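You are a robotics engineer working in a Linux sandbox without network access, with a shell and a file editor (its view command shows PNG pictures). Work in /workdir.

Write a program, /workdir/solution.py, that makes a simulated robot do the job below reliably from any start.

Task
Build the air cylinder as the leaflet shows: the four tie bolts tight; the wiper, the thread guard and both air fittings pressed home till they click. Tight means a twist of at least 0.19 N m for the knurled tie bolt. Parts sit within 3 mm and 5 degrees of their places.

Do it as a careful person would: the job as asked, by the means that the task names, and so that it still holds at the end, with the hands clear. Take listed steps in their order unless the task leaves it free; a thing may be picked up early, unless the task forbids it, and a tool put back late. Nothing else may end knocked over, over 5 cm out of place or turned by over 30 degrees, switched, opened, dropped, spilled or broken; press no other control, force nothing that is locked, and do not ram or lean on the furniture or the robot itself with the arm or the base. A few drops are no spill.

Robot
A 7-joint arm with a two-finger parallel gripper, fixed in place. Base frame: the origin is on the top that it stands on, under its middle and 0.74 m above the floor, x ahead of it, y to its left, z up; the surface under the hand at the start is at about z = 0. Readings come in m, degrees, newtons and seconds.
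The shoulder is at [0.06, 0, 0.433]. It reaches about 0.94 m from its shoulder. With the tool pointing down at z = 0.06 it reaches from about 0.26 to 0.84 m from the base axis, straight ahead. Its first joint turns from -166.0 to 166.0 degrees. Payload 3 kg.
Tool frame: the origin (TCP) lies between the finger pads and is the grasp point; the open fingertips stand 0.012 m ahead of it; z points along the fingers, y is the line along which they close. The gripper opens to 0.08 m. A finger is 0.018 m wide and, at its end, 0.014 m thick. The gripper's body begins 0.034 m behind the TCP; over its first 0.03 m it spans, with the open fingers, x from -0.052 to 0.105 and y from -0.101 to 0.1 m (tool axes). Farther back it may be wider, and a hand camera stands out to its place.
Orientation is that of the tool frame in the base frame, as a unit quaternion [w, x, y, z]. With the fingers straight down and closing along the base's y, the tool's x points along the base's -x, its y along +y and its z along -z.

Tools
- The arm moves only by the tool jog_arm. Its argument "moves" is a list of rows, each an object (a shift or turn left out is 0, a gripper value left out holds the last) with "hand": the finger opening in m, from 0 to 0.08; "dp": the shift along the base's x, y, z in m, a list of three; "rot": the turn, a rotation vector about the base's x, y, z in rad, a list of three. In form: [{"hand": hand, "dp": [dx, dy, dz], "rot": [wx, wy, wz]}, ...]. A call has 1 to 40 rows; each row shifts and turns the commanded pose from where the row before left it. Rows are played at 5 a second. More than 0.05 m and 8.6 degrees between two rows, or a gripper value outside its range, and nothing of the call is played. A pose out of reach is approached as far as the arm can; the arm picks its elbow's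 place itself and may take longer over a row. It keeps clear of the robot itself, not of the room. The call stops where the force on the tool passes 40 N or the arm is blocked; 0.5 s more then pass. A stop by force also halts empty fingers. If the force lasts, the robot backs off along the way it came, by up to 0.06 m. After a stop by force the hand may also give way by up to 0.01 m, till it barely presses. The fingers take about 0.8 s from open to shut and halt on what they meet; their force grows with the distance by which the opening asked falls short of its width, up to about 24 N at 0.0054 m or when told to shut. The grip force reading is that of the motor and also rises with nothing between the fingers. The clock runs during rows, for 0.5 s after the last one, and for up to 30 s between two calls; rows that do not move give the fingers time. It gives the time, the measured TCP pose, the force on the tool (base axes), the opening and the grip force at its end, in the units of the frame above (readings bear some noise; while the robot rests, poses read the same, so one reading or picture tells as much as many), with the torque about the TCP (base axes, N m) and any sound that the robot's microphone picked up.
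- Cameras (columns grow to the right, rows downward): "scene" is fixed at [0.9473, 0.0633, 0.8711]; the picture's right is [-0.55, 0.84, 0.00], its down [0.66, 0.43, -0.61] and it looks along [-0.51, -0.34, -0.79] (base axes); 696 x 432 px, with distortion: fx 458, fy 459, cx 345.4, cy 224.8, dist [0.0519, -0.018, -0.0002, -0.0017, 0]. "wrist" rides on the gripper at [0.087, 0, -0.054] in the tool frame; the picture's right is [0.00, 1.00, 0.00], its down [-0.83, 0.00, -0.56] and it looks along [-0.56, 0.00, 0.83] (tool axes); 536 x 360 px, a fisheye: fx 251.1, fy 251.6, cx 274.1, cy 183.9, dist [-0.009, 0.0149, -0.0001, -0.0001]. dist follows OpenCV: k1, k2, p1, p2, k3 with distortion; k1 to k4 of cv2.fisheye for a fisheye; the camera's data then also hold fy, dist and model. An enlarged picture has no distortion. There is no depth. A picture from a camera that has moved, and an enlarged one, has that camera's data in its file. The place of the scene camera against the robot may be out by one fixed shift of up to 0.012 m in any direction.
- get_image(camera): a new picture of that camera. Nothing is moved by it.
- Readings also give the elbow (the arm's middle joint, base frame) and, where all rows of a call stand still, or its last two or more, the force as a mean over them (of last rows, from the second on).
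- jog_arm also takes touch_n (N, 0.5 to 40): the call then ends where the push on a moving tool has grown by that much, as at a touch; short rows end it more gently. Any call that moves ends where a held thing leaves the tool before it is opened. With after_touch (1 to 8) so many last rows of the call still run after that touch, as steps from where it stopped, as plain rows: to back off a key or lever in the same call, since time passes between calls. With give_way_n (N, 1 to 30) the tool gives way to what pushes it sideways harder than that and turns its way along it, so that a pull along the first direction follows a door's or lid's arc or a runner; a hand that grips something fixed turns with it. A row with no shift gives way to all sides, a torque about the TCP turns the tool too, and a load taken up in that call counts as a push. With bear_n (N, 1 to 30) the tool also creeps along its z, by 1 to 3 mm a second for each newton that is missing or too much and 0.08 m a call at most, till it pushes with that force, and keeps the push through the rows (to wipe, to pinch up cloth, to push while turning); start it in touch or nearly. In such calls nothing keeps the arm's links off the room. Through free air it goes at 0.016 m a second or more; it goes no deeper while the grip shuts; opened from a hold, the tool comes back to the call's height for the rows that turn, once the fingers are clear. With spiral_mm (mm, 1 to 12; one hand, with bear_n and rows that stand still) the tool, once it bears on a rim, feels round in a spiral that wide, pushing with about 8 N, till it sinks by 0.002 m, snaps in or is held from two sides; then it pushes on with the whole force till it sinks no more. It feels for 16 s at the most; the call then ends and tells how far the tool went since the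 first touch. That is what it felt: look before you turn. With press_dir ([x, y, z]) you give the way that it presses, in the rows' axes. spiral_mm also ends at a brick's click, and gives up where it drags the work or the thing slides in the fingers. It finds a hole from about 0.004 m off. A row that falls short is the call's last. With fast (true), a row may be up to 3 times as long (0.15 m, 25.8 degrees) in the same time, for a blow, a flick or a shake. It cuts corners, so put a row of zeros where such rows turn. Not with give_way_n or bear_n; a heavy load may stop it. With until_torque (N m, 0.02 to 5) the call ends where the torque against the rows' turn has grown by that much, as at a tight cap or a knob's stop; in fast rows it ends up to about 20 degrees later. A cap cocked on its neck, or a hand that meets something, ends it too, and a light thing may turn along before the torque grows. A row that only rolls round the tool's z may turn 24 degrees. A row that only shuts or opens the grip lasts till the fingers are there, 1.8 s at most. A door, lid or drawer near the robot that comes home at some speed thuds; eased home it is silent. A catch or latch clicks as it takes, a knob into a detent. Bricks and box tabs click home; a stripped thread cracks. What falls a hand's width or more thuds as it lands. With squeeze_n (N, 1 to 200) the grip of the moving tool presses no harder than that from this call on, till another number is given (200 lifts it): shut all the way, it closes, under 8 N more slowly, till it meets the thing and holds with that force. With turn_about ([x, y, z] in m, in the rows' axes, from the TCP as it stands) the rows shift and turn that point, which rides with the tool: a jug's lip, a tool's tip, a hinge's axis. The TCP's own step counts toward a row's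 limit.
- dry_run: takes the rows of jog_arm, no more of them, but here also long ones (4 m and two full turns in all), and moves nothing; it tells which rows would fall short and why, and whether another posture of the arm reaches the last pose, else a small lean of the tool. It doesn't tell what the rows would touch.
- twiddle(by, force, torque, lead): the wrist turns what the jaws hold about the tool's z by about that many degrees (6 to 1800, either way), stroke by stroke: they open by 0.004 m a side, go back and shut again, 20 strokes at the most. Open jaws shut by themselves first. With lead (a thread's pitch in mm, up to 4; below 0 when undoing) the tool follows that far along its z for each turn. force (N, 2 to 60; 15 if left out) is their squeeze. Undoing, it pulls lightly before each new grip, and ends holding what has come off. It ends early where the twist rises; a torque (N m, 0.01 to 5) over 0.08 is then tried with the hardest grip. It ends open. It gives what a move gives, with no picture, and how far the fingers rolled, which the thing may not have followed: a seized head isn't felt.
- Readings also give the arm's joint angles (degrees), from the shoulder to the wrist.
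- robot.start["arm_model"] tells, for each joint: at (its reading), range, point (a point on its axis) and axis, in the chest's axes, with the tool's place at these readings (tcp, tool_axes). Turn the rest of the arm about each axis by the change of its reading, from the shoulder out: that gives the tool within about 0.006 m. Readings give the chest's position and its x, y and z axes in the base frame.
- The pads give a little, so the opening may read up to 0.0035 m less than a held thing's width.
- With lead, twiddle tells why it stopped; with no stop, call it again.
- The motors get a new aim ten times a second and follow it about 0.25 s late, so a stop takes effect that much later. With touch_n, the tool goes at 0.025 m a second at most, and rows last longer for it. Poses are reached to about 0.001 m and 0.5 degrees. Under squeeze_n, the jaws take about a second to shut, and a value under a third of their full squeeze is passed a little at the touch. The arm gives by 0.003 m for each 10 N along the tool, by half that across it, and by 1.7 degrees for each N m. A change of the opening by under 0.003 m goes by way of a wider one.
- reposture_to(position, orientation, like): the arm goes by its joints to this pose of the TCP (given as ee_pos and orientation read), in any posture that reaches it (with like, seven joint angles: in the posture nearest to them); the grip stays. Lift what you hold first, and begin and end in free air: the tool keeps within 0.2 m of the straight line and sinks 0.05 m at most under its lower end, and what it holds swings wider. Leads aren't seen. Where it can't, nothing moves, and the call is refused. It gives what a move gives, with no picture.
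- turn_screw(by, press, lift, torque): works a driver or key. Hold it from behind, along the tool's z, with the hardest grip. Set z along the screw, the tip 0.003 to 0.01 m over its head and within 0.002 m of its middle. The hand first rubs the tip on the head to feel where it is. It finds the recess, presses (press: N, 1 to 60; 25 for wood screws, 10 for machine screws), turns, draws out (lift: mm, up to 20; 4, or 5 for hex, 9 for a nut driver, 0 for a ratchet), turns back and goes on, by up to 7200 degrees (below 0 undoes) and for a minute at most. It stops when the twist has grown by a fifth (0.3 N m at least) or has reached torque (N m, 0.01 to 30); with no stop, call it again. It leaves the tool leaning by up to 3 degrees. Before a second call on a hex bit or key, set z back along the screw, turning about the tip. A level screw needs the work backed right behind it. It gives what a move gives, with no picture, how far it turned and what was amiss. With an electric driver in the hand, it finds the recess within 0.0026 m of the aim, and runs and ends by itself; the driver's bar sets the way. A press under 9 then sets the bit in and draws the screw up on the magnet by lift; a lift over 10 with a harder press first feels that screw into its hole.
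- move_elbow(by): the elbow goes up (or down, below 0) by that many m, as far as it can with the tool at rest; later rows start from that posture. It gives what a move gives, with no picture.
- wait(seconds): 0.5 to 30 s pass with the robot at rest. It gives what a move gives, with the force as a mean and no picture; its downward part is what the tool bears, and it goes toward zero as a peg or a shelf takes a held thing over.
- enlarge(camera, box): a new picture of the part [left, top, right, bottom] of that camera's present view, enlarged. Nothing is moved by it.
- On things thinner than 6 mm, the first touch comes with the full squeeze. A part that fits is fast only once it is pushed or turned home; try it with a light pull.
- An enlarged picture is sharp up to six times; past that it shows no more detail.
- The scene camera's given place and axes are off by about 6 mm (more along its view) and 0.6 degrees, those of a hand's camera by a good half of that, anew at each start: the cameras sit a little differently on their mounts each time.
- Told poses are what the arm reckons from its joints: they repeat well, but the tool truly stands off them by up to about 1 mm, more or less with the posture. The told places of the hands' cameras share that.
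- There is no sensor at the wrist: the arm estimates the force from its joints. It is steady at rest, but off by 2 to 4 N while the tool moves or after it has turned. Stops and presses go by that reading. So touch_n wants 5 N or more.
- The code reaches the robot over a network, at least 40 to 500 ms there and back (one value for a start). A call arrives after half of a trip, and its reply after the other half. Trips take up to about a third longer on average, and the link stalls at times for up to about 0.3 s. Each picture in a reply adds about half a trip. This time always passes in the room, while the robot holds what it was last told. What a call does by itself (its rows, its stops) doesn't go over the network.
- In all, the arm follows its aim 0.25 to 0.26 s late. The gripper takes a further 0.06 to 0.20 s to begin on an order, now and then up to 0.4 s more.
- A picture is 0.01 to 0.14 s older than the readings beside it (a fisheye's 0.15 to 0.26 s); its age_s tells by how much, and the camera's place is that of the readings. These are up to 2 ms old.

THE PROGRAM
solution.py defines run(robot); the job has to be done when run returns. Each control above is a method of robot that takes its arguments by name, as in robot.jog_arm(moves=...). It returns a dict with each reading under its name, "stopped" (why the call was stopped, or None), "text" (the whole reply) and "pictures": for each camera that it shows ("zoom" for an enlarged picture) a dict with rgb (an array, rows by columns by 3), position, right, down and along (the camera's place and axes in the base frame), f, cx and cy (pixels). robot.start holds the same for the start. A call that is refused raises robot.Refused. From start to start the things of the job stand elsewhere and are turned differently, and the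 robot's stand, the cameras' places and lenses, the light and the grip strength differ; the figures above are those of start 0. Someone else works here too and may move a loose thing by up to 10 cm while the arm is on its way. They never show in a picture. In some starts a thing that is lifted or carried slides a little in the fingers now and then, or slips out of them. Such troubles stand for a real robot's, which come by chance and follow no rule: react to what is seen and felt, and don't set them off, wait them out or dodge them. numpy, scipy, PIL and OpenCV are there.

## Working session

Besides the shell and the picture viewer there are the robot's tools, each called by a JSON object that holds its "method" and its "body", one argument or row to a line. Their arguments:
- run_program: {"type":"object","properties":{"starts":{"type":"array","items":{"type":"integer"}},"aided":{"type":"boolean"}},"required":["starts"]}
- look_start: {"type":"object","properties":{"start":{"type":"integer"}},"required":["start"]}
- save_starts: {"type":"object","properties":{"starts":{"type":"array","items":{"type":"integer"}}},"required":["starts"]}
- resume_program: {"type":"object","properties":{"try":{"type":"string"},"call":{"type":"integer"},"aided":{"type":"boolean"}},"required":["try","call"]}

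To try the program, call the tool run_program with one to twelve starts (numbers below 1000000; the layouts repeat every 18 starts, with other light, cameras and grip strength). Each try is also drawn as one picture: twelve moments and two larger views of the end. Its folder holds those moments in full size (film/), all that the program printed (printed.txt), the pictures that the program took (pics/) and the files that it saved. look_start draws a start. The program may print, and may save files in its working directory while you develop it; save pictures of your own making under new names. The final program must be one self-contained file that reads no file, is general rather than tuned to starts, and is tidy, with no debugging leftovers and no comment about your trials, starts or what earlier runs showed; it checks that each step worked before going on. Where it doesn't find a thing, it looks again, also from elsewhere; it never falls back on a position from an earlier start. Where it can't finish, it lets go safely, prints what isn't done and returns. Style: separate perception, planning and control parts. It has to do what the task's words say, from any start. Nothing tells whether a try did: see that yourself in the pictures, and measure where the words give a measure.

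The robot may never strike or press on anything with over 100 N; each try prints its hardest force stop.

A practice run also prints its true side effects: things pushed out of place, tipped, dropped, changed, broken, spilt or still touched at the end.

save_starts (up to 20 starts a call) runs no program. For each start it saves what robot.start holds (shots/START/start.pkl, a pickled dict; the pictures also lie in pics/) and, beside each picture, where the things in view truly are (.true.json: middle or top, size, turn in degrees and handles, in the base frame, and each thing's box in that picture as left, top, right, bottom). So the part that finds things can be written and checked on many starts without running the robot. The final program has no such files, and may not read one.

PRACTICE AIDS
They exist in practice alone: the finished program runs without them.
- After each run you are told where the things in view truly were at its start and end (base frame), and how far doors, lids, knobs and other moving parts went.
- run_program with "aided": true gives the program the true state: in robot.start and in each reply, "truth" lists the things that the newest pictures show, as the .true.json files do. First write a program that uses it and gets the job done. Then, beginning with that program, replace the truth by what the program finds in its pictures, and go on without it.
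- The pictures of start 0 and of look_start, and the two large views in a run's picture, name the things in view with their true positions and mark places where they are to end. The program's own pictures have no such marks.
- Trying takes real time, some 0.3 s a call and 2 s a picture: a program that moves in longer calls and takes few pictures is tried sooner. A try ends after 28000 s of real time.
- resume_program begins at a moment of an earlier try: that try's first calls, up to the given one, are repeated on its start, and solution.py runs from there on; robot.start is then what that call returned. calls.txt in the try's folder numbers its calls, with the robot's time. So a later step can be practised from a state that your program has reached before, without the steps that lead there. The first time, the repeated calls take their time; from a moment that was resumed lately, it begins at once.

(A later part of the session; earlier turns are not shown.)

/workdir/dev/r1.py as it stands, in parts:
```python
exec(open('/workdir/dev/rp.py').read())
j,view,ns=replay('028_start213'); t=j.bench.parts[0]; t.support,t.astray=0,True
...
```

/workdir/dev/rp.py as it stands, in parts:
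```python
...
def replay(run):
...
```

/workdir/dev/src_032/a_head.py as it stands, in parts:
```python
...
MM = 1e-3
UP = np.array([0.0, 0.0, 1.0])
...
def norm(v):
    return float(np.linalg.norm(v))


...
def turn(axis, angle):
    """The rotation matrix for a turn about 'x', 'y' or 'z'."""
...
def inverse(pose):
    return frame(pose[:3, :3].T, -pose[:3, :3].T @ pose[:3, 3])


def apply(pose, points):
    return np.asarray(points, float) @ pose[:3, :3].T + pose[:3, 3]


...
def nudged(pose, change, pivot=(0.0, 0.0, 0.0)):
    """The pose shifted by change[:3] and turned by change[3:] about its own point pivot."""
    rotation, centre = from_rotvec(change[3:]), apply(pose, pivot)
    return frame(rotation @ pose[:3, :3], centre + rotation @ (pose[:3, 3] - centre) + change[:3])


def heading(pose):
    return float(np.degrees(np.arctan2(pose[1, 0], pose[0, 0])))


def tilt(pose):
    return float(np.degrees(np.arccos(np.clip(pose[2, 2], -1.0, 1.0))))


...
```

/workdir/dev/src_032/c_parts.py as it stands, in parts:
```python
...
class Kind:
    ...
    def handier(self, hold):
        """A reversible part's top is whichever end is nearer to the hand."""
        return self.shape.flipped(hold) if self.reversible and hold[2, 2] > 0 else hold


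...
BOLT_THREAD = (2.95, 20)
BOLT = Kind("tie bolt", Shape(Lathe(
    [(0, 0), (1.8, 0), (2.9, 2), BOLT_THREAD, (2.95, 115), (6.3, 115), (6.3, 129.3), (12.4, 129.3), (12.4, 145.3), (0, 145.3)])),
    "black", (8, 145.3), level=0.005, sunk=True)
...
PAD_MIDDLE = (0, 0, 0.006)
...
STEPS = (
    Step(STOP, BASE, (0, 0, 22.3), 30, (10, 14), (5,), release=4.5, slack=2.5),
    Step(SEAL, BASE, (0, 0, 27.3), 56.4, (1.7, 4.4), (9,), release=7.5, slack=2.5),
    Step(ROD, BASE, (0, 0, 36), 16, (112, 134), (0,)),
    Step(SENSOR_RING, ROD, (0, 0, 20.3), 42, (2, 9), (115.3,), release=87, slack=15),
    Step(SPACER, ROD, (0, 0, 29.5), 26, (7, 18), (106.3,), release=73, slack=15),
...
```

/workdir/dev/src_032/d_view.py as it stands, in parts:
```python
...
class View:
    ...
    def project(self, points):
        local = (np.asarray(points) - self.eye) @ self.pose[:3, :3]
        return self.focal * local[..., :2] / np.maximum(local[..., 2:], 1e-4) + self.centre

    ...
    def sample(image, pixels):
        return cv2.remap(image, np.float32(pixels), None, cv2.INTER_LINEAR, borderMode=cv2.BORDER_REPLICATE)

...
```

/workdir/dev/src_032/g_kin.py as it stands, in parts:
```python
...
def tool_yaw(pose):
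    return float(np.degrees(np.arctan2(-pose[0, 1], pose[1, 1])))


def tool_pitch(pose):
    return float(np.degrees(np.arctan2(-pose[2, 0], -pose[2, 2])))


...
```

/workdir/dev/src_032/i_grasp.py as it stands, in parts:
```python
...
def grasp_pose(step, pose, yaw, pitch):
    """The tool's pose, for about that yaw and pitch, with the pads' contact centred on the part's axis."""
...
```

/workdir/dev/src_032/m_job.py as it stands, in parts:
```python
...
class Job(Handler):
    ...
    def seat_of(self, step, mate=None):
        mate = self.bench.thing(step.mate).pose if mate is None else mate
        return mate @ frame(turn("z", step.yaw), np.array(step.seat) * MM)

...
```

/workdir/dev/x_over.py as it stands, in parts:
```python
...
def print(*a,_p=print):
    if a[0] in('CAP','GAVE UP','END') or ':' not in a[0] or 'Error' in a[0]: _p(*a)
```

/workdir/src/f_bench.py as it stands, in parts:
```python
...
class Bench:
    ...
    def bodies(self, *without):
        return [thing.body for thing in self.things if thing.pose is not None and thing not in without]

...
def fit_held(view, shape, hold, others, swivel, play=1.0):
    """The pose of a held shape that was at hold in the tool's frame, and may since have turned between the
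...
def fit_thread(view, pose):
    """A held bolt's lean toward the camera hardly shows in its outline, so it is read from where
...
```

View /tmp/m230a.png

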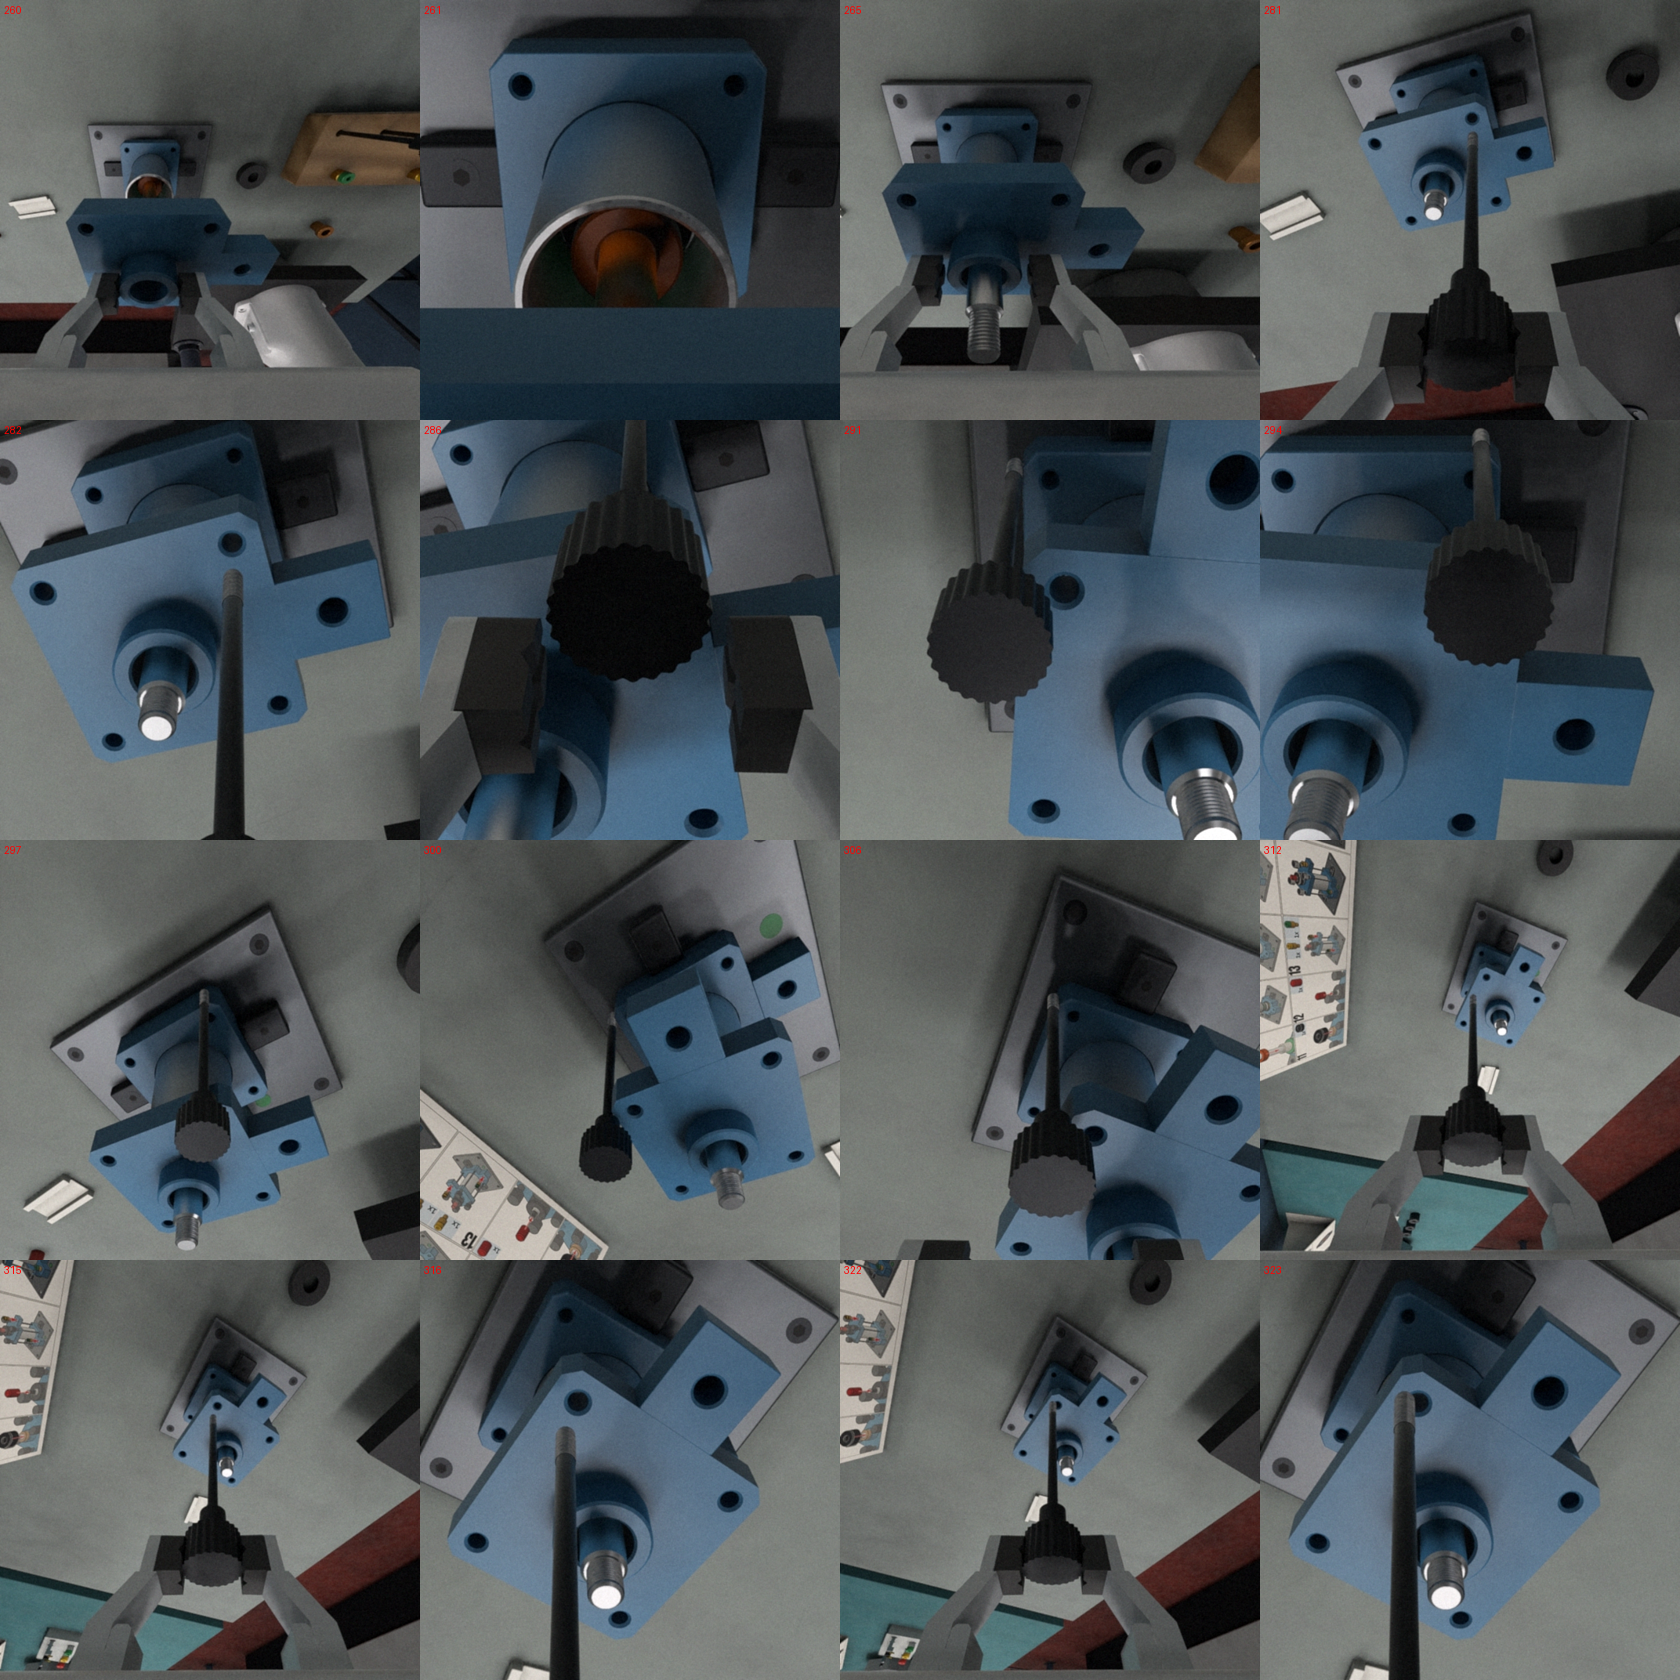

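```bash
cd /workdir; sed -n 262,292p src/f_bench.py; cat dev/r2.py | head -60; grep -n "BOLT" src/c_parts.py
```

```text
            return max(fits, key=merit)
    most = max(fit.evidence for fit in fits)
    return max((fit for fit in fits if fit.evidence >= most - 0.4 * abs(most)), key=merit)


def fit_held_bolt(view, shape, hold, others, swivel):
    """A bolt is too slim to show how far off it is, so it is taken to slide only downward."""
    for angle in (swivel, 0):
        fit = fit_held(view, shape, hold, others, angle, play=0.03)
        fit.pose = fit_thread(view, fit.pose)
        if fit.pose is None:
            return Fit(None)
        hold = inverse(view.tool) @ fit.pose
    return fit


def fit_thread(view, pose):
    """A held bolt's lean toward the camera hardly shows in its outline, so it is read from where
    the dark shank gives way to the bright thread. Returns the corrected pose, or None."""
    across, knob = view.tool[:3, 1], apply(inverse(pose) @ view.tool, PAD_MIDDLE) * UP
    facing, (radius, height) = heading(inverse(pose) @ view.tool), BOLT_THREAD
    arc = np.array([turn("z", facing + aside) @ (radius, 0, height) for aside in range(-40, 41, 10)]) * MM
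    poses = [nudged(pose, np.r_[0, 0, 0, angle * across], knob) for angle in np.radians(np.arange(-15, 20, 0.05))]
    red = view.sample(view.rgb, view.project([apply(leant, arc) for leant in poses]))[..., 0].mean(1)
    rise = 12 * ndimage.gaussian_filter1d(np.log(red + 10), 4, order=1)
    steps = np.flatnonzero((rise > 0.14) & (rise == ndimage.maximum_filter1d(rise, 41)))
    return poses[steps[0]] if len(steps) else None


exec(open('/workdir/dev/q7.py').read().split("if __name__")[0])
lib.dbg=lambda *a: print('   ',*a)
def case(run,i,ns,seat=True):
    j=job(run,i); D,view=load(run); t=j.bench.parts[i]; t.support,t.astray=0,True
    j.views_round=lambda *a,**k: [view(n) for n in ns]
    if seat: g=Fit(raised(j.seat_of(STEPS[i]),.002))
    else: g=Fit(max((f for f in D['fits'] if f[0] in ns),key=lambda f:f[3])[2])
    t0=time.time(); f=j.pinpoint(t,g); print(run,i,round(time.time()-t0,1),f.support,f.share,None if f.pose is None else (apply(f.pose,t.kind.shape.middle)/MM,tilt(f.pose)))
    if f.support<.45: return
    t.adopt(f); t0=time.time()
    for g in grips_for(STEPS[i],t.pose):
        L=[(round(tool_yaw(s.pose)),round(tool_pitch(s.pose))) for s in itertools.islice(j.pick_ups(g,t),3)]
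        if L: print('  grip',g.grip,g.skew,g.overhang,L)
    j.arm.opening=0.; t1=time.time()
    sh,S=shoves(j.space(t),t,j.arm.joints,.03); print('  shove',round(t1-t0,1),round(time.time()-t1,1),sh/MM,len(S),[(round(tool_yaw(s.pose)),round(tool_pitch(s.pose)),(s.pose[:3,3]/MM).round().tolist(),round(s.strain)) for s in S[:3]])
    print('  route',j.space().route(j.arm.stance,S[:12],j.bench.floor(),.02) is not None,'lift',j.bench.lift_for(t)/MM)
def prev(run,n):
    V=list(load(run)[0]['views']); return V[V.index(n)-1],n
if __name__=='__main__':
  for run,i,n,seat in (('217',0,106,False),('221',13,490,True),('225',11,409,True),('213',2,244,True),('223',15,585,True),('214',8,530,True),('226',8,281,True),('226',10,428,True)):
    case('030_start'+run,i,prev('030_start'+run,n),seat)
1:BOLT_HOLES = ((34, 34), (-34, -34), (34, -34), (-34, 34))
26:    bores=[*(drilling(hole, 3.25, 0.95, 36, 15) for hole in BOLT_HOLES), drilling(PORT, 5.15, 0.95, 36, 15),
39:    bores=[*(drilling(hole, 3.45, 1.2, 25, 6) for hole in BOLT_HOLES), drilling(PORT, 5.15, 0.95, 25, 10),
42:BOLT_THREAD = (2.95, 20)
43:BOLT = Kind("tie bolt", Shape(Lathe(
44:    [(0, 0), (1.8, 0), (2.9, 2), BOLT_THREAD, (2.95, 115), (6.3, 115), (6.3, 129.3), (12.4, 129.3), (12.4, 145.3), (0, 145.3)])),
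104:    *(Step(BOLT, HEAD, (*hole, -84.3), 24.8, (132.5, 145), (109.3, 5.7)) for hole in BOLT_HOLES),
111:BOLT_TRAVEL = 6.08  # mm of thread from where a bolt comes to rest in its hole to where it is tight
112:BOLT_PITCH = 1.0
113:BOLT_SINK = 0.95
```

```bash
cd /workdir; cat src/d_view.py; cat dev/q7.py; ls runs | awk -F_ '{print $1}' | sort | uniq -c | tr '\n' ' '
```

```text
# ======================================================================================
# Perception
# ======================================================================================

def slopes_of(rgb):
    even = 4.6 * (rgb + 5.0) ** 0.8
    return [cv2.Sobel(even, -1, *order, scale=1 / 8) for order in ((1, 0), (0, 1))]


def contrast_across(gx, gy, nx, ny):
    across, along = gx * nx + gy * ny, gx * ny - gy * nx
    return np.sqrt(np.maximum((across * across - 3 * along * along).sum(-1), 0))


def edge_weight(contrast):
    """Near 1 for a clear edge, near 0 for grain."""
    return contrast ** 2 / (contrast ** 2 + 6.0 ** 2)


class View:
    """An undistorted picture, the poses of tool and camera, and what is known to block the sight."""

    def __init__(self, picture, tool, mount, blockers=()):
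        self.rgb = cv2.GaussianBlur(np.asarray(picture["rgb"], np.float32), (0, 0), 0.8)
        self.size = np.array(self.rgb.shape[1::-1])
        self.focal, self.centre = picture["f"], np.array([picture["cx"], picture["cy"]])
        self.tool, self.pose, self.blockers = tool, tool @ mount, list(blockers)
        self.slopes = slopes_of(self.rgb)

    @property
    def eye(self):
        return self.pose[:3, 3]

    def project(self, points):
        local = (np.asarray(points) - self.eye) @ self.pose[:3, :3]
        return self.focal * local[..., :2] / np.maximum(local[..., 2:], 1e-4) + self.centre

    def on_level(self, pixel, z):
        ray = self.pose[:3, :3] @ np.r_[(np.asarray(pixel) - self.centre) / self.focal, 1.0]
        return self.eye + ray * (z - self.eye[2]) / min(ray[2], -1e-3)

    def pixel_size(self, point):
        return max(float((point - self.eye) @ self.pose[:3, 2]), 0.02) / self.focal

    def covers(self, pixels, margin=3):
        return np.all((pixels > margin) & (pixels < self.size - 1 - margin), axis=-1)

    def sees(self, points, blockers=()):
        seen = self.covers(self.project(points))
        for shape, pose in [*self.blockers, *blockers]:
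            back = inverse(pose)
            seen[seen] = ~shape.hides(apply(back, self.eye), apply(back, points[seen]))
        return seen

    @staticmethod
    def sample(image, pixels):
        return cv2.remap(image, np.float32(pixels), None, cv2.INTER_LINEAR, borderMode=cv2.BORDER_REPLICATE)

    def colours(self, points):
        return self.sample(self.rgb, self.project(points)[None])[0]

    def contrast(self, pixels, normals):
        """How strong an edge runs at pixels (n, m, 2) across the normals (n, 2)."""
        slopes = (self.sample(slope, pixels) for slope in self.slopes)
        return contrast_across(*slopes, *np.float32(normals.T[:, :, None, None])) * self.covers(pixels, 1)


class Trace:
    """The edges of a shape as one view should show them, and their match with that view."""

    def __init__(self, view, shape, pose, blockers=(), count=60):
        spacing = max(2 * np.pi * min(shape.reach, 0.025) / count, 2 * view.pixel_size(pose[:3, 3]))
        points, tangents, outline = shape.visible_edges(apply(inverse(pose), view.eye), spacing)
        seen = view.sees(apply(pose, points), blockers)
        self.view, self.share = view, seen.sum() / max(len(seen), 1)
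        self.points, self.tangents = points[seen], tangents[seen]
        self.weights = np.where(outline[seen], 1.0, 0.4)

    def lay_out(self, pose):
        """The edge points in the room and in the picture, and the edges' normals there."""
        points = apply(pose, self.points)
        pixels = self.view.project(points)
        along = unit(self.view.project(apply(pose, self.points + 1e-4 * self.tangents)) - pixels)
        return points, pixels, np.c_[-along[:, 1], along[:, 0]]

    def match(self, pose, window):
        """For each edge point: where it is, how its picture moves across the edge when it is
        shifted, how far off (px) the nearest edge in the picture lies, and how good that is."""
        points, pixels, normals = self.lay_out(pose)
        offsets = np.arange(-np.ceil(2.5 * window) - 1, np.ceil(2.5 * window) + 2)
        contrast = self.view.contrast(pixels[:, None] + normals[:, None] * offsets[:, None], normals)
        left, mid, right = contrast[:, :-2], contrast[:, 1:-1], contrast[:, 2:]
        peak = (mid > left) & (mid >= right)
        where = offsets[1:-1] + peak * 0.5 * (right - left) / np.maximum(2 * mid - left - right, 1e-6)
        nearness = peak * np.exp(-0.5 * (where / window) ** 2)
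        best = np.arange(len(points)), np.argmax(nearness * mid / (mid + 20.0), axis=1)
        moved = self.view.project(points[:, None] + 1e-5 * np.eye(3)) - pixels[:, None]
        slope = np.einsum("nij,nj->ni", moved, normals) / 1e-5
        return points, slope, where[best], nearness[best] * edge_weight(mid[best])

    def scores(self, pose, shifts):
        """The share of the edges that the picture bears out, for each shift of the pose."""
        points, _, normals = self.lay_out(pose)
        contrast = self.view.contrast(self.view.project(points[:, None] + shifts), normals)
        return self.weights @ edge_weight(contrast) / self.weights.sum()


@dataclass
class Fit:
    pose: np.ndarray
    support: float = 0.0  # the share of its edges in sight that the pictures bear out
    share: float = 0.0  # the share of its edges that nothing hides
    evidence: float = 0.0  # grows with the number of edges that are borne out


def best_supported(fits):
    return max(fits, key=lambda fit: fit.support)


def refine(views, shape, pose, freedom, blockers=(), pivot=(0, 0, 0), windows=(3, 2, 1.5, 1, 1), prior=None):
    """Draws the shape's edges onto those of the views. freedom is a 6 x n matrix whose columns
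    are the shifts and turns (about pivot) by which the pose may plausibly differ from prior."""
    traces = [Trace(view, shape, pose, blockers, 100) for view in views]
    traces = [trace for trace in traces if len(trace.points) >= 8]
    if not traces:
        return Fit(pose)
    prior = pose if prior is None else prior
    change = np.r_[apply(pose, pivot) - apply(prior, pivot), to_rotvec(pose[:3, :3] @ prior[:3, :3].T)]
    amounts = np.linalg.lstsq(freedom, change, rcond=None)[0]
    for window in np.repeat(windows, 2):
        matrix, vector = np.eye(len(amounts)), -amounts
        for trace in traces:
            points, slope, offset, quality = trace.match(pose, window)
            jacobian = np.c_[slope, np.cross(points - apply(pose, pivot), slope)] @ freedom
            weighted = jacobian.T * (quality * trace.weights * 0.5)
            matrix, vector = matrix + weighted @ jacobian, vector + weighted @ offset
        step = np.linalg.solve(matrix, vector)
        amounts, pose = amounts + step, nudged(pose, freedom @ step, pivot)
    borne = sum(trace.match(pose, 1.3)[3] @ trace.weights for trace in traces)
    total = sum(trace.weights.sum() for trace in traces)
    return Fit(pose, borne / total, max(trace.share for trace in traces), borne - 0.35 * total)


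def freedom_of(shift=(0, 0, 0), angle=(0, 0, 0), axes=np.eye(3)):
    """The freedom to shift (m) along and to turn (degrees) about the given axes."""
    spread = np.r_[shift, np.radians(angle)]
    return (np.kron(np.eye(2), axes) * spread)[:, spread > 0]


def slide(view, shape, pose, reach, axes=np.eye(3)[:2], blockers=()):
    """The shift of the pose, by up to reach along one or two axes, that fits the view best."""
    trace = Trace(view, shape, pose, blockers, 40)
    if len(trace.points) < 8:
        return Fit(pose)
    count = int(min(np.ceil(reach / (1.5 * view.pixel_size(apply(pose, shape.middle)))), 900 ** (1 / len(axes))))
    steps = np.linspace(-reach, reach, 2 * count + 1)
    shifts = np.array(list(itertools.product(steps, repeat=len(axes)))) @ axes
    scores = trace.scores(pose, shifts)
    return Fit(shifted(pose, shifts[np.argmax(scores)]), float(scores.max()), trace.share)


import sys; sys.path.insert(0,'/workdir/dev')
from lib import *
exec(open('/workdir/dev/dbg.py').read())
import lib; lib.dbg=dbg
def job(run,i):
    S=pickle.loads(pickle.load(open(f'/workdir/runs/{run}/dbg.pkl','rb'))['snap'][i]); return _restore(None,S)
def sv(K,q):
    tool,points,axes=K.forward(np.array(q,float)); J=np.c_[np.cross(axes,tool[:3,3]-points),0.3*axes]; return np.linalg.svd(J)[1][-1]
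if __name__=='__main__':
    j=job('019_start114',12); K=j.arm.kinematics; sp=j.space()
    for q in ([33,0,20,172,0,8,93],[4,1,47,171,-6,8,-87],[109,5,-59,169,28,10,119],[61,7,-2,162,1,11,-34],[23,4,3,166,-1,9,54],[-24,31,69,155,112,-31,-48],[80,29,-13,123,13,30,84]): print(q,round(sv(K,q),3))
    for p in ((246,246),(296,214),(296,146),(364,146)):
        print(p); P=np.vstack([K.postures(tool_pose((p[0]*MM,p[1]*MM,.17),y)) for y in (0,180)]); shown=[]
        for q in P[np.argsort(np.abs(P[:,2]))]:
            if all(np.abs(q-s)[:6].max()>22 for s in shown):
                shown.append(q); g=sp.arm_gap(q)/MM
                if abs(q[2])<100 and g>0 and q[4]>=-3: print('  ',q[:6].round().astype(int),round(sv(K,q),3),round(g))
      1 002       1 003       1 004       1 005       3 006       4 007       4 008       2 009       1 010      12 011       7 012       1 013       1 014       1 015       3 016      12 017      12 019      12 020      12 022      12 023      12 024       1 025      12 026      12 027      12 028      12 030      12 031      12 032 
```

```bash
cd /workdir; cat > dev/s1.py <<'E'
exec(open('/workdir/dev/rp.py').read())
j,view,ns=replay('032_start230')
step=STEPS[8]; bolts=[t for t in j.bench.parts if t.kind is BOLT]
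v=view(273,.032); print('grasp pitch',tool_pitch(v.tool),tool_yaw(v.tool))
t=min(bolts,key=lambda b:norm((b.pose-v.tool)[:2,3])); print([b.pose[:3,3]/MM for b in bolts])
f=j.bench.fit(v,t,t.pose,.005); print(f.support,f.pose[:3,3]/MM,tilt(f.pose))
g=grasp_pose(step,f.pose,tool_yaw(v.tool),tool_pitch(v.tool)); hold=BOLT.handier(inverse(g)@f.pose)
for i in range(8):
    p=j.bench.parts[i]; p.pose=j.seat_of(STEPS[i]); p.loose=False
v=view(281,.0225); print('hover pitch',tool_pitch(v.tool),'tilt',tilt(v.tool@hold),(v.tool@hold)[:3,3]/MM,'seat',j.seat_of(step)[:3,3]/MM)
others=j.bench.bodies(t)
def prof(view,pose):
    across, knob = view.tool[:3, 1], apply(inverse(pose) @ view.tool, PAD_MIDDLE) * UP
    facing, (radius, height) = heading(inverse(pose) @ view.tool), BOLT_THREAD
    arc = np.array([turn("z", facing + aside) @ (radius, 0, height) for aside in range(-40, 41, 10)]) * MM
    A=np.arange(-15, 20, 0.05)
    poses = [nudged(pose, np.r_[0, 0, 0, angle * across], knob) for angle in np.radians(A)]
    rgb = view.sample(view.rgb, view.project([apply(leant, arc) for leant in poses])).mean(1); red=rgb[:,0]
    rise = 12 * ndimage.gaussian_filter1d(np.log(red + 10), 4, order=1)
    for k in range(0,len(A),12): print('     ',round(A[k],1),rgb[k].round(),round(rise[max(k-6,0):k+6].max(),2))
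h=hold
for angle in (18,0):
    fit=fit_held(v,BOLT.shape,h,others,angle,play=.03); print('held',fit.support,fit.pose[:3,3]/MM,tilt(fit.pose))
    if angle: prof(v,fit.pose)
    p=fit_thread(v,fit.pose); print('thread',None if p is None else (p[:3,3]/MM,tilt(p)))
    if p is None: break
    h=inverse(v.tool)@p
E
python3 dev/s1.py; python3 -c "
from PIL import Image
a=Image.open('/workdir/runs/032_start230/pics/281_zoom.png'); print(a.size); b=Image.open('/workdir/runs/032_start230/pics/273_zoom.png')
im=Image.new('RGB',(a.width+b.width,a.height)); im.paste(a,(0,0)); im.paste(b,(a.width,0)); im.save('/tmp/a.png')"
```

```text
(536, 536)Traceback (most recent call last):
  File "/workdir/dev/s1.py", line 1, in <module>
    exec(open('/workdir/dev/rp.py').read())
    ~~~~^^^^^^^^^^^^^^^^^^^^^^^^^^^^^^^^^^^
  File "<string>", line 3, in <module>
  File "<string>", line 3, in <module>
  File "/workdir/dev/mont.py", line 3, in <module>
    run=sys.argv[1]; ns=[int(a) for a in sys.argv[3:]]
        ~~~~~~~~^^^
IndexError: list index out of range
```

View /tmp/a.png

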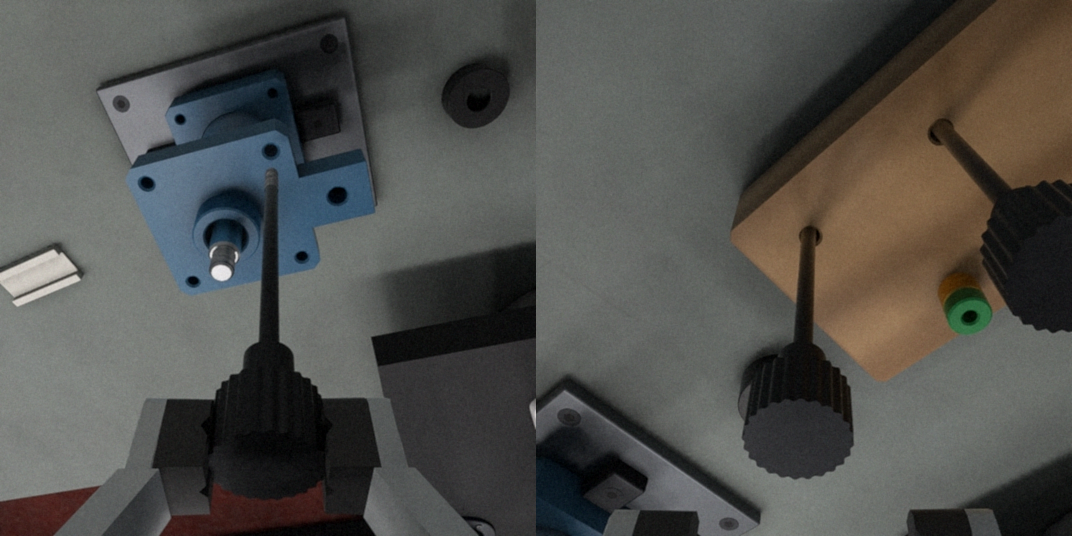

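```bash
cd /workdir; cat dev/lib.py | head -20; grep -n "mont" dev/*.py | grep -v "^dev/mont.py" | head; mv dev/mont.py dev/mont2.py; cat > dev/mont.py <<'E'
def montage(images,name,width=4,size=420):
    from PIL import Image
    im=Image.new('RGB',(width*size,size*((len(images)+width-1)//width)))
    for i,p in enumerate(images):
        p=p.copy() if isinstance(p,Image.Image) else Image.fromarray(np.uint8(p)); p.thumbnail((size,size)); im.paste(p,((i%width)*size,(i//width)*size))
    im.save(name)
E
python3 dev/s1.py
```

```text
import sys,glob,pickle,json,time
sys.path.insert(0,'/workdir/dev')
from mont import mont
import base as B
for f in sorted(glob.glob('/workdir/src/*.py')): exec(compile(open(f).read(),f,'exec'))
np.set_printoptions(suppress=True,linewidth=200,precision=4)
def told(p):
    U,_,V=np.linalg.svd(np.array([p['right'],p['down'],p['along']],float).T)
    return frame(U@V,p['position'])
def overlay(view,items,scale=2,flip=True):
    im=(255*(np.clip(view.rgb[...,::-1],0,255)/255.)**.75).astype(np.uint8)
    im=cv2.resize(im,None,fx=scale,fy=scale,interpolation=cv2.INTER_CUBIC)
    for it in items:
        shape,pose=it[:2]
        t=Trace(view,shape,pose,it[2] if len(it)>2 else (),100)
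        if not len(t.points): continue
        _,px,_=t.lay_out(pose)
        for (u,v),w in zip((px+.5)*scale-.5,t.weights):
            cv2.circle(im,(int(round(u)),int(round(v))),1,(0,0,255) if w>.5 else (0,255,255),-1)
    return np.ascontiguousarray(im[::-1,::-1]) if flip else im
dev/c1.py:17:  mont(ims,'pics/a.png',2,1)
dev/c3.py:38:mont(ims,'pics/a.png',2,1)
dev/c4.py:14:  mont(ims,'pics/a.png',3,1)
dev/c4.py:19:  mont(ims,'pics/b.png',3,1)
dev/c5.py:28:mont(ims,'pics/a.png',4,.9)
dev/c6.py:19:mont([overlay(v,[(head(P),q)],1) for v,q in obs[:4]],'pics/a.png',2,1)
dev/c7.py:17:mont(ims,'/workdir/pics/a.png',4,1)
dev/h3.py:10:mont(ims,'/workdir/pics/a.png',6,1)
dev/h8.py:21:print(np.array(R).T.round(1)); mont(ims,'/workdir/pics/a.png',6,1)
dev/lib.py:3:from mont import montTraceback (most recent call last):
  File "/workdir/dev/s1.py", line 1, in <module>
    exec(open('/workdir/dev/rp.py').read())
    ~~~~^^^^^^^^^^^^^^^^^^^^^^^^^^^^^^^^^^^
  File "<string>", line 3, in <module>
  File "<string>", line 3, in <module>
ImportError: cannot import name 'mont' from 'mont' (/workdir/dev/mont.py)
```

```bash
cd /workdir; cat > dev/mont.py <<'E'
import cv2, numpy as np
def mont(ims,name,cols=4,scale=1):
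    ims=[cv2.resize(i,None,fx=scale,fy=scale,interpolation=cv2.INTER_AREA) for i in ims]
    h,w=max(i.shape[0] for i in ims),max(i.shape[1] for i in ims)
    out=np.zeros((h*((len(ims)+cols-1)//cols),w*cols,3),np.uint8)
    for k,i in enumerate(ims): out[k//cols*h:k//cols*h+i.shape[0],k%cols*w:k%cols*w+i.shape[1]]=i
    cv2.imwrite(name,out)
E
python3 dev/s1.py
```

```text
    calibrated 6 0.8707615937151137 [330.18 279.6    0.  ] 179.91880644917654
grasp pitch 0.19454998595900855 139.7262729755489
[array([389.12,  19.  ,   5.  ]), array([ 390.46, -165.49,    5.  ]), array([ 390.56, -100.71,    5.  ]), array([389.18, -45.16,   5.  ])]
0.5954126252757049 [387.79  18.68   4.57] 1.1307875584769616
hover pitch -0.0444900958855974 tilt 0.12055059645780553 [364.61 246.41 162.02] seat [364.13 245.56  30.5 ]
held 0.6966400908797935 [363.53 245.93 161.96] 0.2974196265997361
      -15.0 [18. 20. 21.] 0.12
      -14.4 [22. 23. 25.] 0.15
      -13.8 [22. 24. 26.] -0.0
      -13.2 [20. 23. 25.] 0.02
      -12.6 [21. 23. 25.] 0.04
      -12.0 [22. 24. 26.] 0.05
      -11.4 [22. 24. 26.] 0.02
      -10.8 [23. 25. 26.] 0.08
      -10.2 [25. 27. 29.] 0.07
      -9.6 [24. 27. 27.] 0.09
      -9.0 [27. 30. 31.] 0.09
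      -8.4 [26. 28. 29.] 0.01
      -7.8 [27. 30. 31.] 0.04
      -7.2 [27. 31. 32.] 0.0
      -6.6 [27. 31. 32.] 0.04
      -6.0 [29. 31. 34.] 0.05
      -5.4 [31. 34. 35.] 0.05
      -4.8 [32. 36. 36.] 0.03
      -4.2 [32. 36. 37.] 0.04
      -3.6 [34. 37. 39.] 0.06
      -3.0 [36. 40. 41.] 0.05
      -2.4 [35. 39. 41.] 0.04
      -1.8 [37. 42. 43.] 0.04
      -1.2 [38. 42. 44.] 0.03
      -0.6 [40. 43. 45.] 0.1
      0.0 [46. 50. 51.] 0.29
      0.6 [64. 66. 67.] 0.27
      1.2 [64. 66. 68.] 0.03
      1.8 [65. 66. 68.] 0.01
      2.4 [62. 65. 67.] 0.11
      3.0 [69. 71. 72.] 0.07
      3.6 [58. 64. 70.] 0.11
      4.2 [ 67.  86. 103.] 0.13
      4.8 [ 68.  93. 117.] 0.01
      5.4 [ 66.  92. 116.] -0.02
      6.0 [51. 74. 95.] -0.22
      6.6 [26. 44. 59.] -0.51
      7.2 [12. 22. 30.] -0.25
      7.8 [ 8. 13. 19.] -0.05
      8.4 [ 7. 11. 17.] 0.15
      9.0 [10. 20. 28.] 0.88
      9.6 [41. 66. 85.] 0.91
      10.2 [ 68.  95. 118.] 0.42
      10.8 [ 69.  95. 117.] 0.02
      11.4 [ 71.  97. 119.] 0.03
      12.0 [ 67.  92. 112.] -0.06
      12.6 [40. 59. 73.] -0.19
      13.2 [33. 49. 59.] -0.01
      13.8 [32. 48. 58.] 0.02
      14.4 [33. 48. 57.] 0.02
      15.0 [22. 35. 44.] -0.29
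      15.6 [13. 26. 35.] -0.02
      16.2 [13. 26. 35.] 0.08
      16.8 [14. 27. 36.] 0.04
      17.4 [14. 26. 36.] 0.02
      18.0 [14. 27. 37.] 0.03
      18.6 [14. 27. 36.] 0.07
      19.2 [15. 27. 36.] 0.05
      19.8 [ 7. 16. 23.] -0.04
thread (array([329.85, 255.18, 166.52]), 14.751168665203517)
held 0.731187491733574 [341.84 251.91 162.7 ] 9.510939954755028
thread (array([329.09, 255.41, 165.57]), 15.059092755108116)
```

```bash
cd /workdir; cat dev/dbg.py; grep -n "def load" -A14 dev/*.py | head -40; ls runs/*/dbg.pkl | wc -l; du -sh runs
```

```text
# ---------------- development wrapper ----------------
import pickle as _pickle, traceback as _tb
_STD={'clock','ee_pos','orientation','contact_force','mean force','moment','opening','grip_force','joint angles','elbow',"joints allow a turn about the tool's z of",'chest position','chest axes'}
_LOG=[]; _VIEWS={}; _N=[0]; _FITS=[]; _MISC={}
np.set_printoptions(suppress=True,linewidth=200,precision=2)
def dbg(*a): _LOG.append('    '+' '.join(str(x) for x in a))
class _Spy:
    def __init__(s,r): s._r=r; s.start=r.start; s.Refused=r.Refused
    def __getattr__(s,name):
        f=getattr(s._r,name)
        def call(**kw):
            _N[0]+=1
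            try: r=f(**kw)
            except s.Refused as e:
                _LOG.append(f'{_N[0]} {name} REFUSED {e}'); raise
            o={k:v for k,v in kw.items() if k not in('moves','position','orientation','like','camera')}
            if 'moves' in kw:
                o['n']=len(kw['moves']); o['dp']=(sum(np.array(m.get('dp',[0,0,0.])) for m in kw['moves'])*1000).round(1).tolist()
                for m in kw['moves']:
                    if 'hand' in m: o['hand']=round(m['hand']*1000,1)
            line=f'{_N[0]} {name} '+' '.join(f'{k}={v}' for k,v in o.items())
            if 'ee_pos' in r:
                line+=f" -> t={r['clock']} p={(np.array(r['ee_pos'])*1000).round(1).tolist()} F={r['contact_force']} w={r['opening']*1000:.1f} g={r['grip_force']}"+(f" M={r['moment']}" if _MISC.get('M') else '')+(f" q={np.round(r['joint angles']).astype(int).tolist()}" if name in('reposture_to','twiddle') or any(any(m.get('rot',[0])) and norm(m['rot'])>.03 for m in kw.get('moves',())) else '')
                ex=[l for l in r['text'].splitlines() if l.split(':')[0] not in _STD and not l.startswith('truth')]
                if r.get('stopped'): line+=f" STOPPED<{r['stopped']}>"
                if ex: line+=' | '+' | '.join(ex)
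            if 'truth' in r: _MISC.setdefault('truth',{})[_N[0]]=r['truth']
            _LOG.append(line); return r
        return call
_take=Camera.take
def _t(s,*a,**k):
    v=_take(s,*a,**k); v.n=_N[0]; _VIEWS[v.n]=dict(tool=v.tool,mount=s.mount,opening=a[1]); _MISC['mount']=s.mount; return v
Camera.take=_t
_refine=refine
_NAMES={id(v.shape):k for k,v in list(globals().items()) if isinstance(v,Kind)}
def refine(views,shape,pose,*a,**k):
    f=_refine(views,shape,pose,*a,**k); _FITS.append((views[0].n,_NAMES.get(id(shape)),f.pose,f.support,f.share)); return f
_run=run
def run(robot):
    try: _run(_Spy(robot))
    except Exception: print(_tb.format_exc()[-300:]); _LOG.append(_tb.format_exc())
    finally:
        open('log.txt','w').write('\n'.join(_LOG)+'\n'); _pickle.dump(dict(views=_VIEWS,fits=_FITS,**_MISC),open('dbg.pkl','wb'))
def _snap(j):
    return dict(n=_N[0],things=[(t.pose,t.support,t.loose) for t in j.bench.things],more=[(t.astray,t.run) for t in j.bench.things],colour=j.bench.table_colour,
                camera={k:v for k,v in j.camera.__dict__.items() if k!='robot'},kin=dict(j.arm.kinematics.__dict__),
                arm={k:v for k,v in j.arm.__dict__.items() if k not in('robot','kinematics','reply')})
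def _restore(robot,S):
    j=Job.__new__(Job); j.bench=Bench(); j.held=j.hold=j.grip_used=None; j.grips_tried=[]
    for t,(p,s,l) in zip(j.bench.things,S['things']): t.pose,t.support,t.loose=p,s,l
    j.bench.table_colour=S['colour']; j.spoilt=[]; j.tightened=False; j.target=np.eye(4)
    for t,m in zip(j.bench.things,S.get('more',())): t.astray,t.run=m
    j.camera=Camera.__new__(Camera); j.camera.__dict__.update(S['camera'],robot=robot)
    j.arm=Arm.__new__(Arm); j.arm.__dict__.update(S['arm'],robot=robot,kinematics=Kinematics.__new__(Kinematics)); j.arm.kinematics.__dict__.update(S['kin'])
    j.arm.gripped=0.; _N[0]=S['n']; return j
_do=Job.do
def _d(j,i):
    dbg('=====',STEPS[i].kind.name,i); _MISC.setdefault('snap',{})[i]=_pickle.dumps(_snap(j)); _do(j,i)
Job.do=_d
dev/final_028.py:1145:    def load_gap(self, pose):
dev/final_028.py-1146-        return box_gap(apply(inverse(pose @ self.load[1]), self.points), self.load_box) if self.load else 1.0
dev/final_028.py-1147-
dev/final_028.py-1148-    def gap(self, stance):
dev/final_028.py-1149-        return min(self.hand_gap(stance.pose), self.arm_gap(stance.joints), self.load_gap(stance.pose))
dev/final_028.py-1150-
dev/final_028.py-1151-    def line_is_clear(self, a, b):
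dev/final_028.py-1152-        """Whether a straight shift keeps its distance, or at least the distance that it starts with."""
dev/final_028.py-1153-        shift = b.pose[:3, 3] - a.pose[:3, 3]
dev/final_028.py-1154-        poses = [shifted(a.pose, share * shift) for share in np.linspace(0, 1, int(norm(shift) / 0.012) + 2)]
dev/final_028.py-1155-        for gap in (self.hand_gap, self.load_gap):
dev/final_028.py-1156-            least = min(gap(a.pose) - MM, 0.008)
dev/final_028.py-1157-            if any(gap(pose) < least for pose in poses[1:]):
dev/final_028.py-1158-                return False
dev/final_028.py-1159-        return True
--
dev/final_032.py:1189:    def load_gap(self, pose):
dev/final_032.py-1190-        return box_gap(apply(inverse(pose @ self.load[1]), self.points), self.load_box) if self.load else 1.0
dev/final_032.py-1191-
dev/final_032.py-1192-    def gap(self, stance):
dev/final_032.py-1193-        return min(self.hand_gap(stance.pose), self.arm_gap(stance.joints), self.load_gap(stance.pose))
dev/final_032.py-1194-
dev/final_032.py-1195-    def line_is_clear(self, a, b):
dev/final_032.py-1196-        """Whether a straight shift keeps its distance, or at least the distance that it starts with."""
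dev/final_032.py-1197-        shift = b.pose[:3, 3] - a.pose[:3, 3]
dev/final_032.py-1198-        poses = [shifted(a.pose, share * shift) for share in np.linspace(0, 1, int(norm(shift) / 0.012) + 2)]
dev/final_032.py-1199-        for gap in (self.hand_gap, self.load_gap):
dev/final_032.py-1200-            least = min(gap(a.pose) - MM, 0.008)
dev/final_032.py-1201-            if any(gap(pose) < least for pose in poses[1:]):
dev/final_032.py-1202-                return False
dev/final_032.py-1203-        return True
--
dev/lib.py:21:def loadpic(path):
dev/lib.py-22-    p=json.load(open(path[:-4]+'.json')); p['rgb']=cv2.imread(path)[...,::-1]; return p
dev/lib.py-23-def tune(mk,P,obs,freedom,steps=(.4,.2,.1),keys=None,rounds=1,pivot=(0,0,0)):
dev/lib.py-24-    """obs: list of [view,pose]; coordinate scan of the dims"""
dev/lib.py-25-    def score(S):
dev/lib.py-26-        tot=w=0
dev/lib.py-27-        for v,p in obs:
dev/lib.py-28-            t=Trace(v,S,p,(),150)
153
7.3G	runs
```

```bash
cd /workdir; python3 dev/mont2.py 032_start230 /tmp/m230b.png 329 335 340 343 346 352 354 360 363 364 371 372 378 379 386 387; sed -n 300,360p runs/032_start230/calls.txt | awk '{printf "%s:%s ", $1, $4}'
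```

```text
300:wait 301:enlarge 302:reposture_to 303:wait 304:enlarge 305:jog_arm 306:jog_arm 307:reposture_to 308:wait 309:enlarge 310:jog_arm 311:enlarge 312:jog_arm 313:jog_arm 314:jog_arm 315:jog_arm 316:jog_arm 317:enlarge 318:reposture_to 319:jog_arm 320:enlarge 321:enlarge 322:jog_arm 323:jog_arm 324:jog_arm 325:jog_arm 326:jog_arm 327:enlarge 328:enlarge 329:jog_arm 330:jog_arm 331:jog_arm 332:jog_arm 333:jog_arm 334:enlarge 335:enlarge 336:jog_arm 337:jog_arm 338:jog_arm 339:jog_arm 340:jog_arm 341:enlarge 342:enlarge 343:jog_arm 344:jog_arm 345:jog_arm 346:jog_arm 347:jog_arm 348:enlarge 349:enlarge 350:jog_arm 351:jog_arm 352:jog_arm 353:jog_arm 354:jog_arm 355:enlarge 356:enlarge 357:jog_arm 358:jog_arm 359:jog_arm 360:jog_arm 
```

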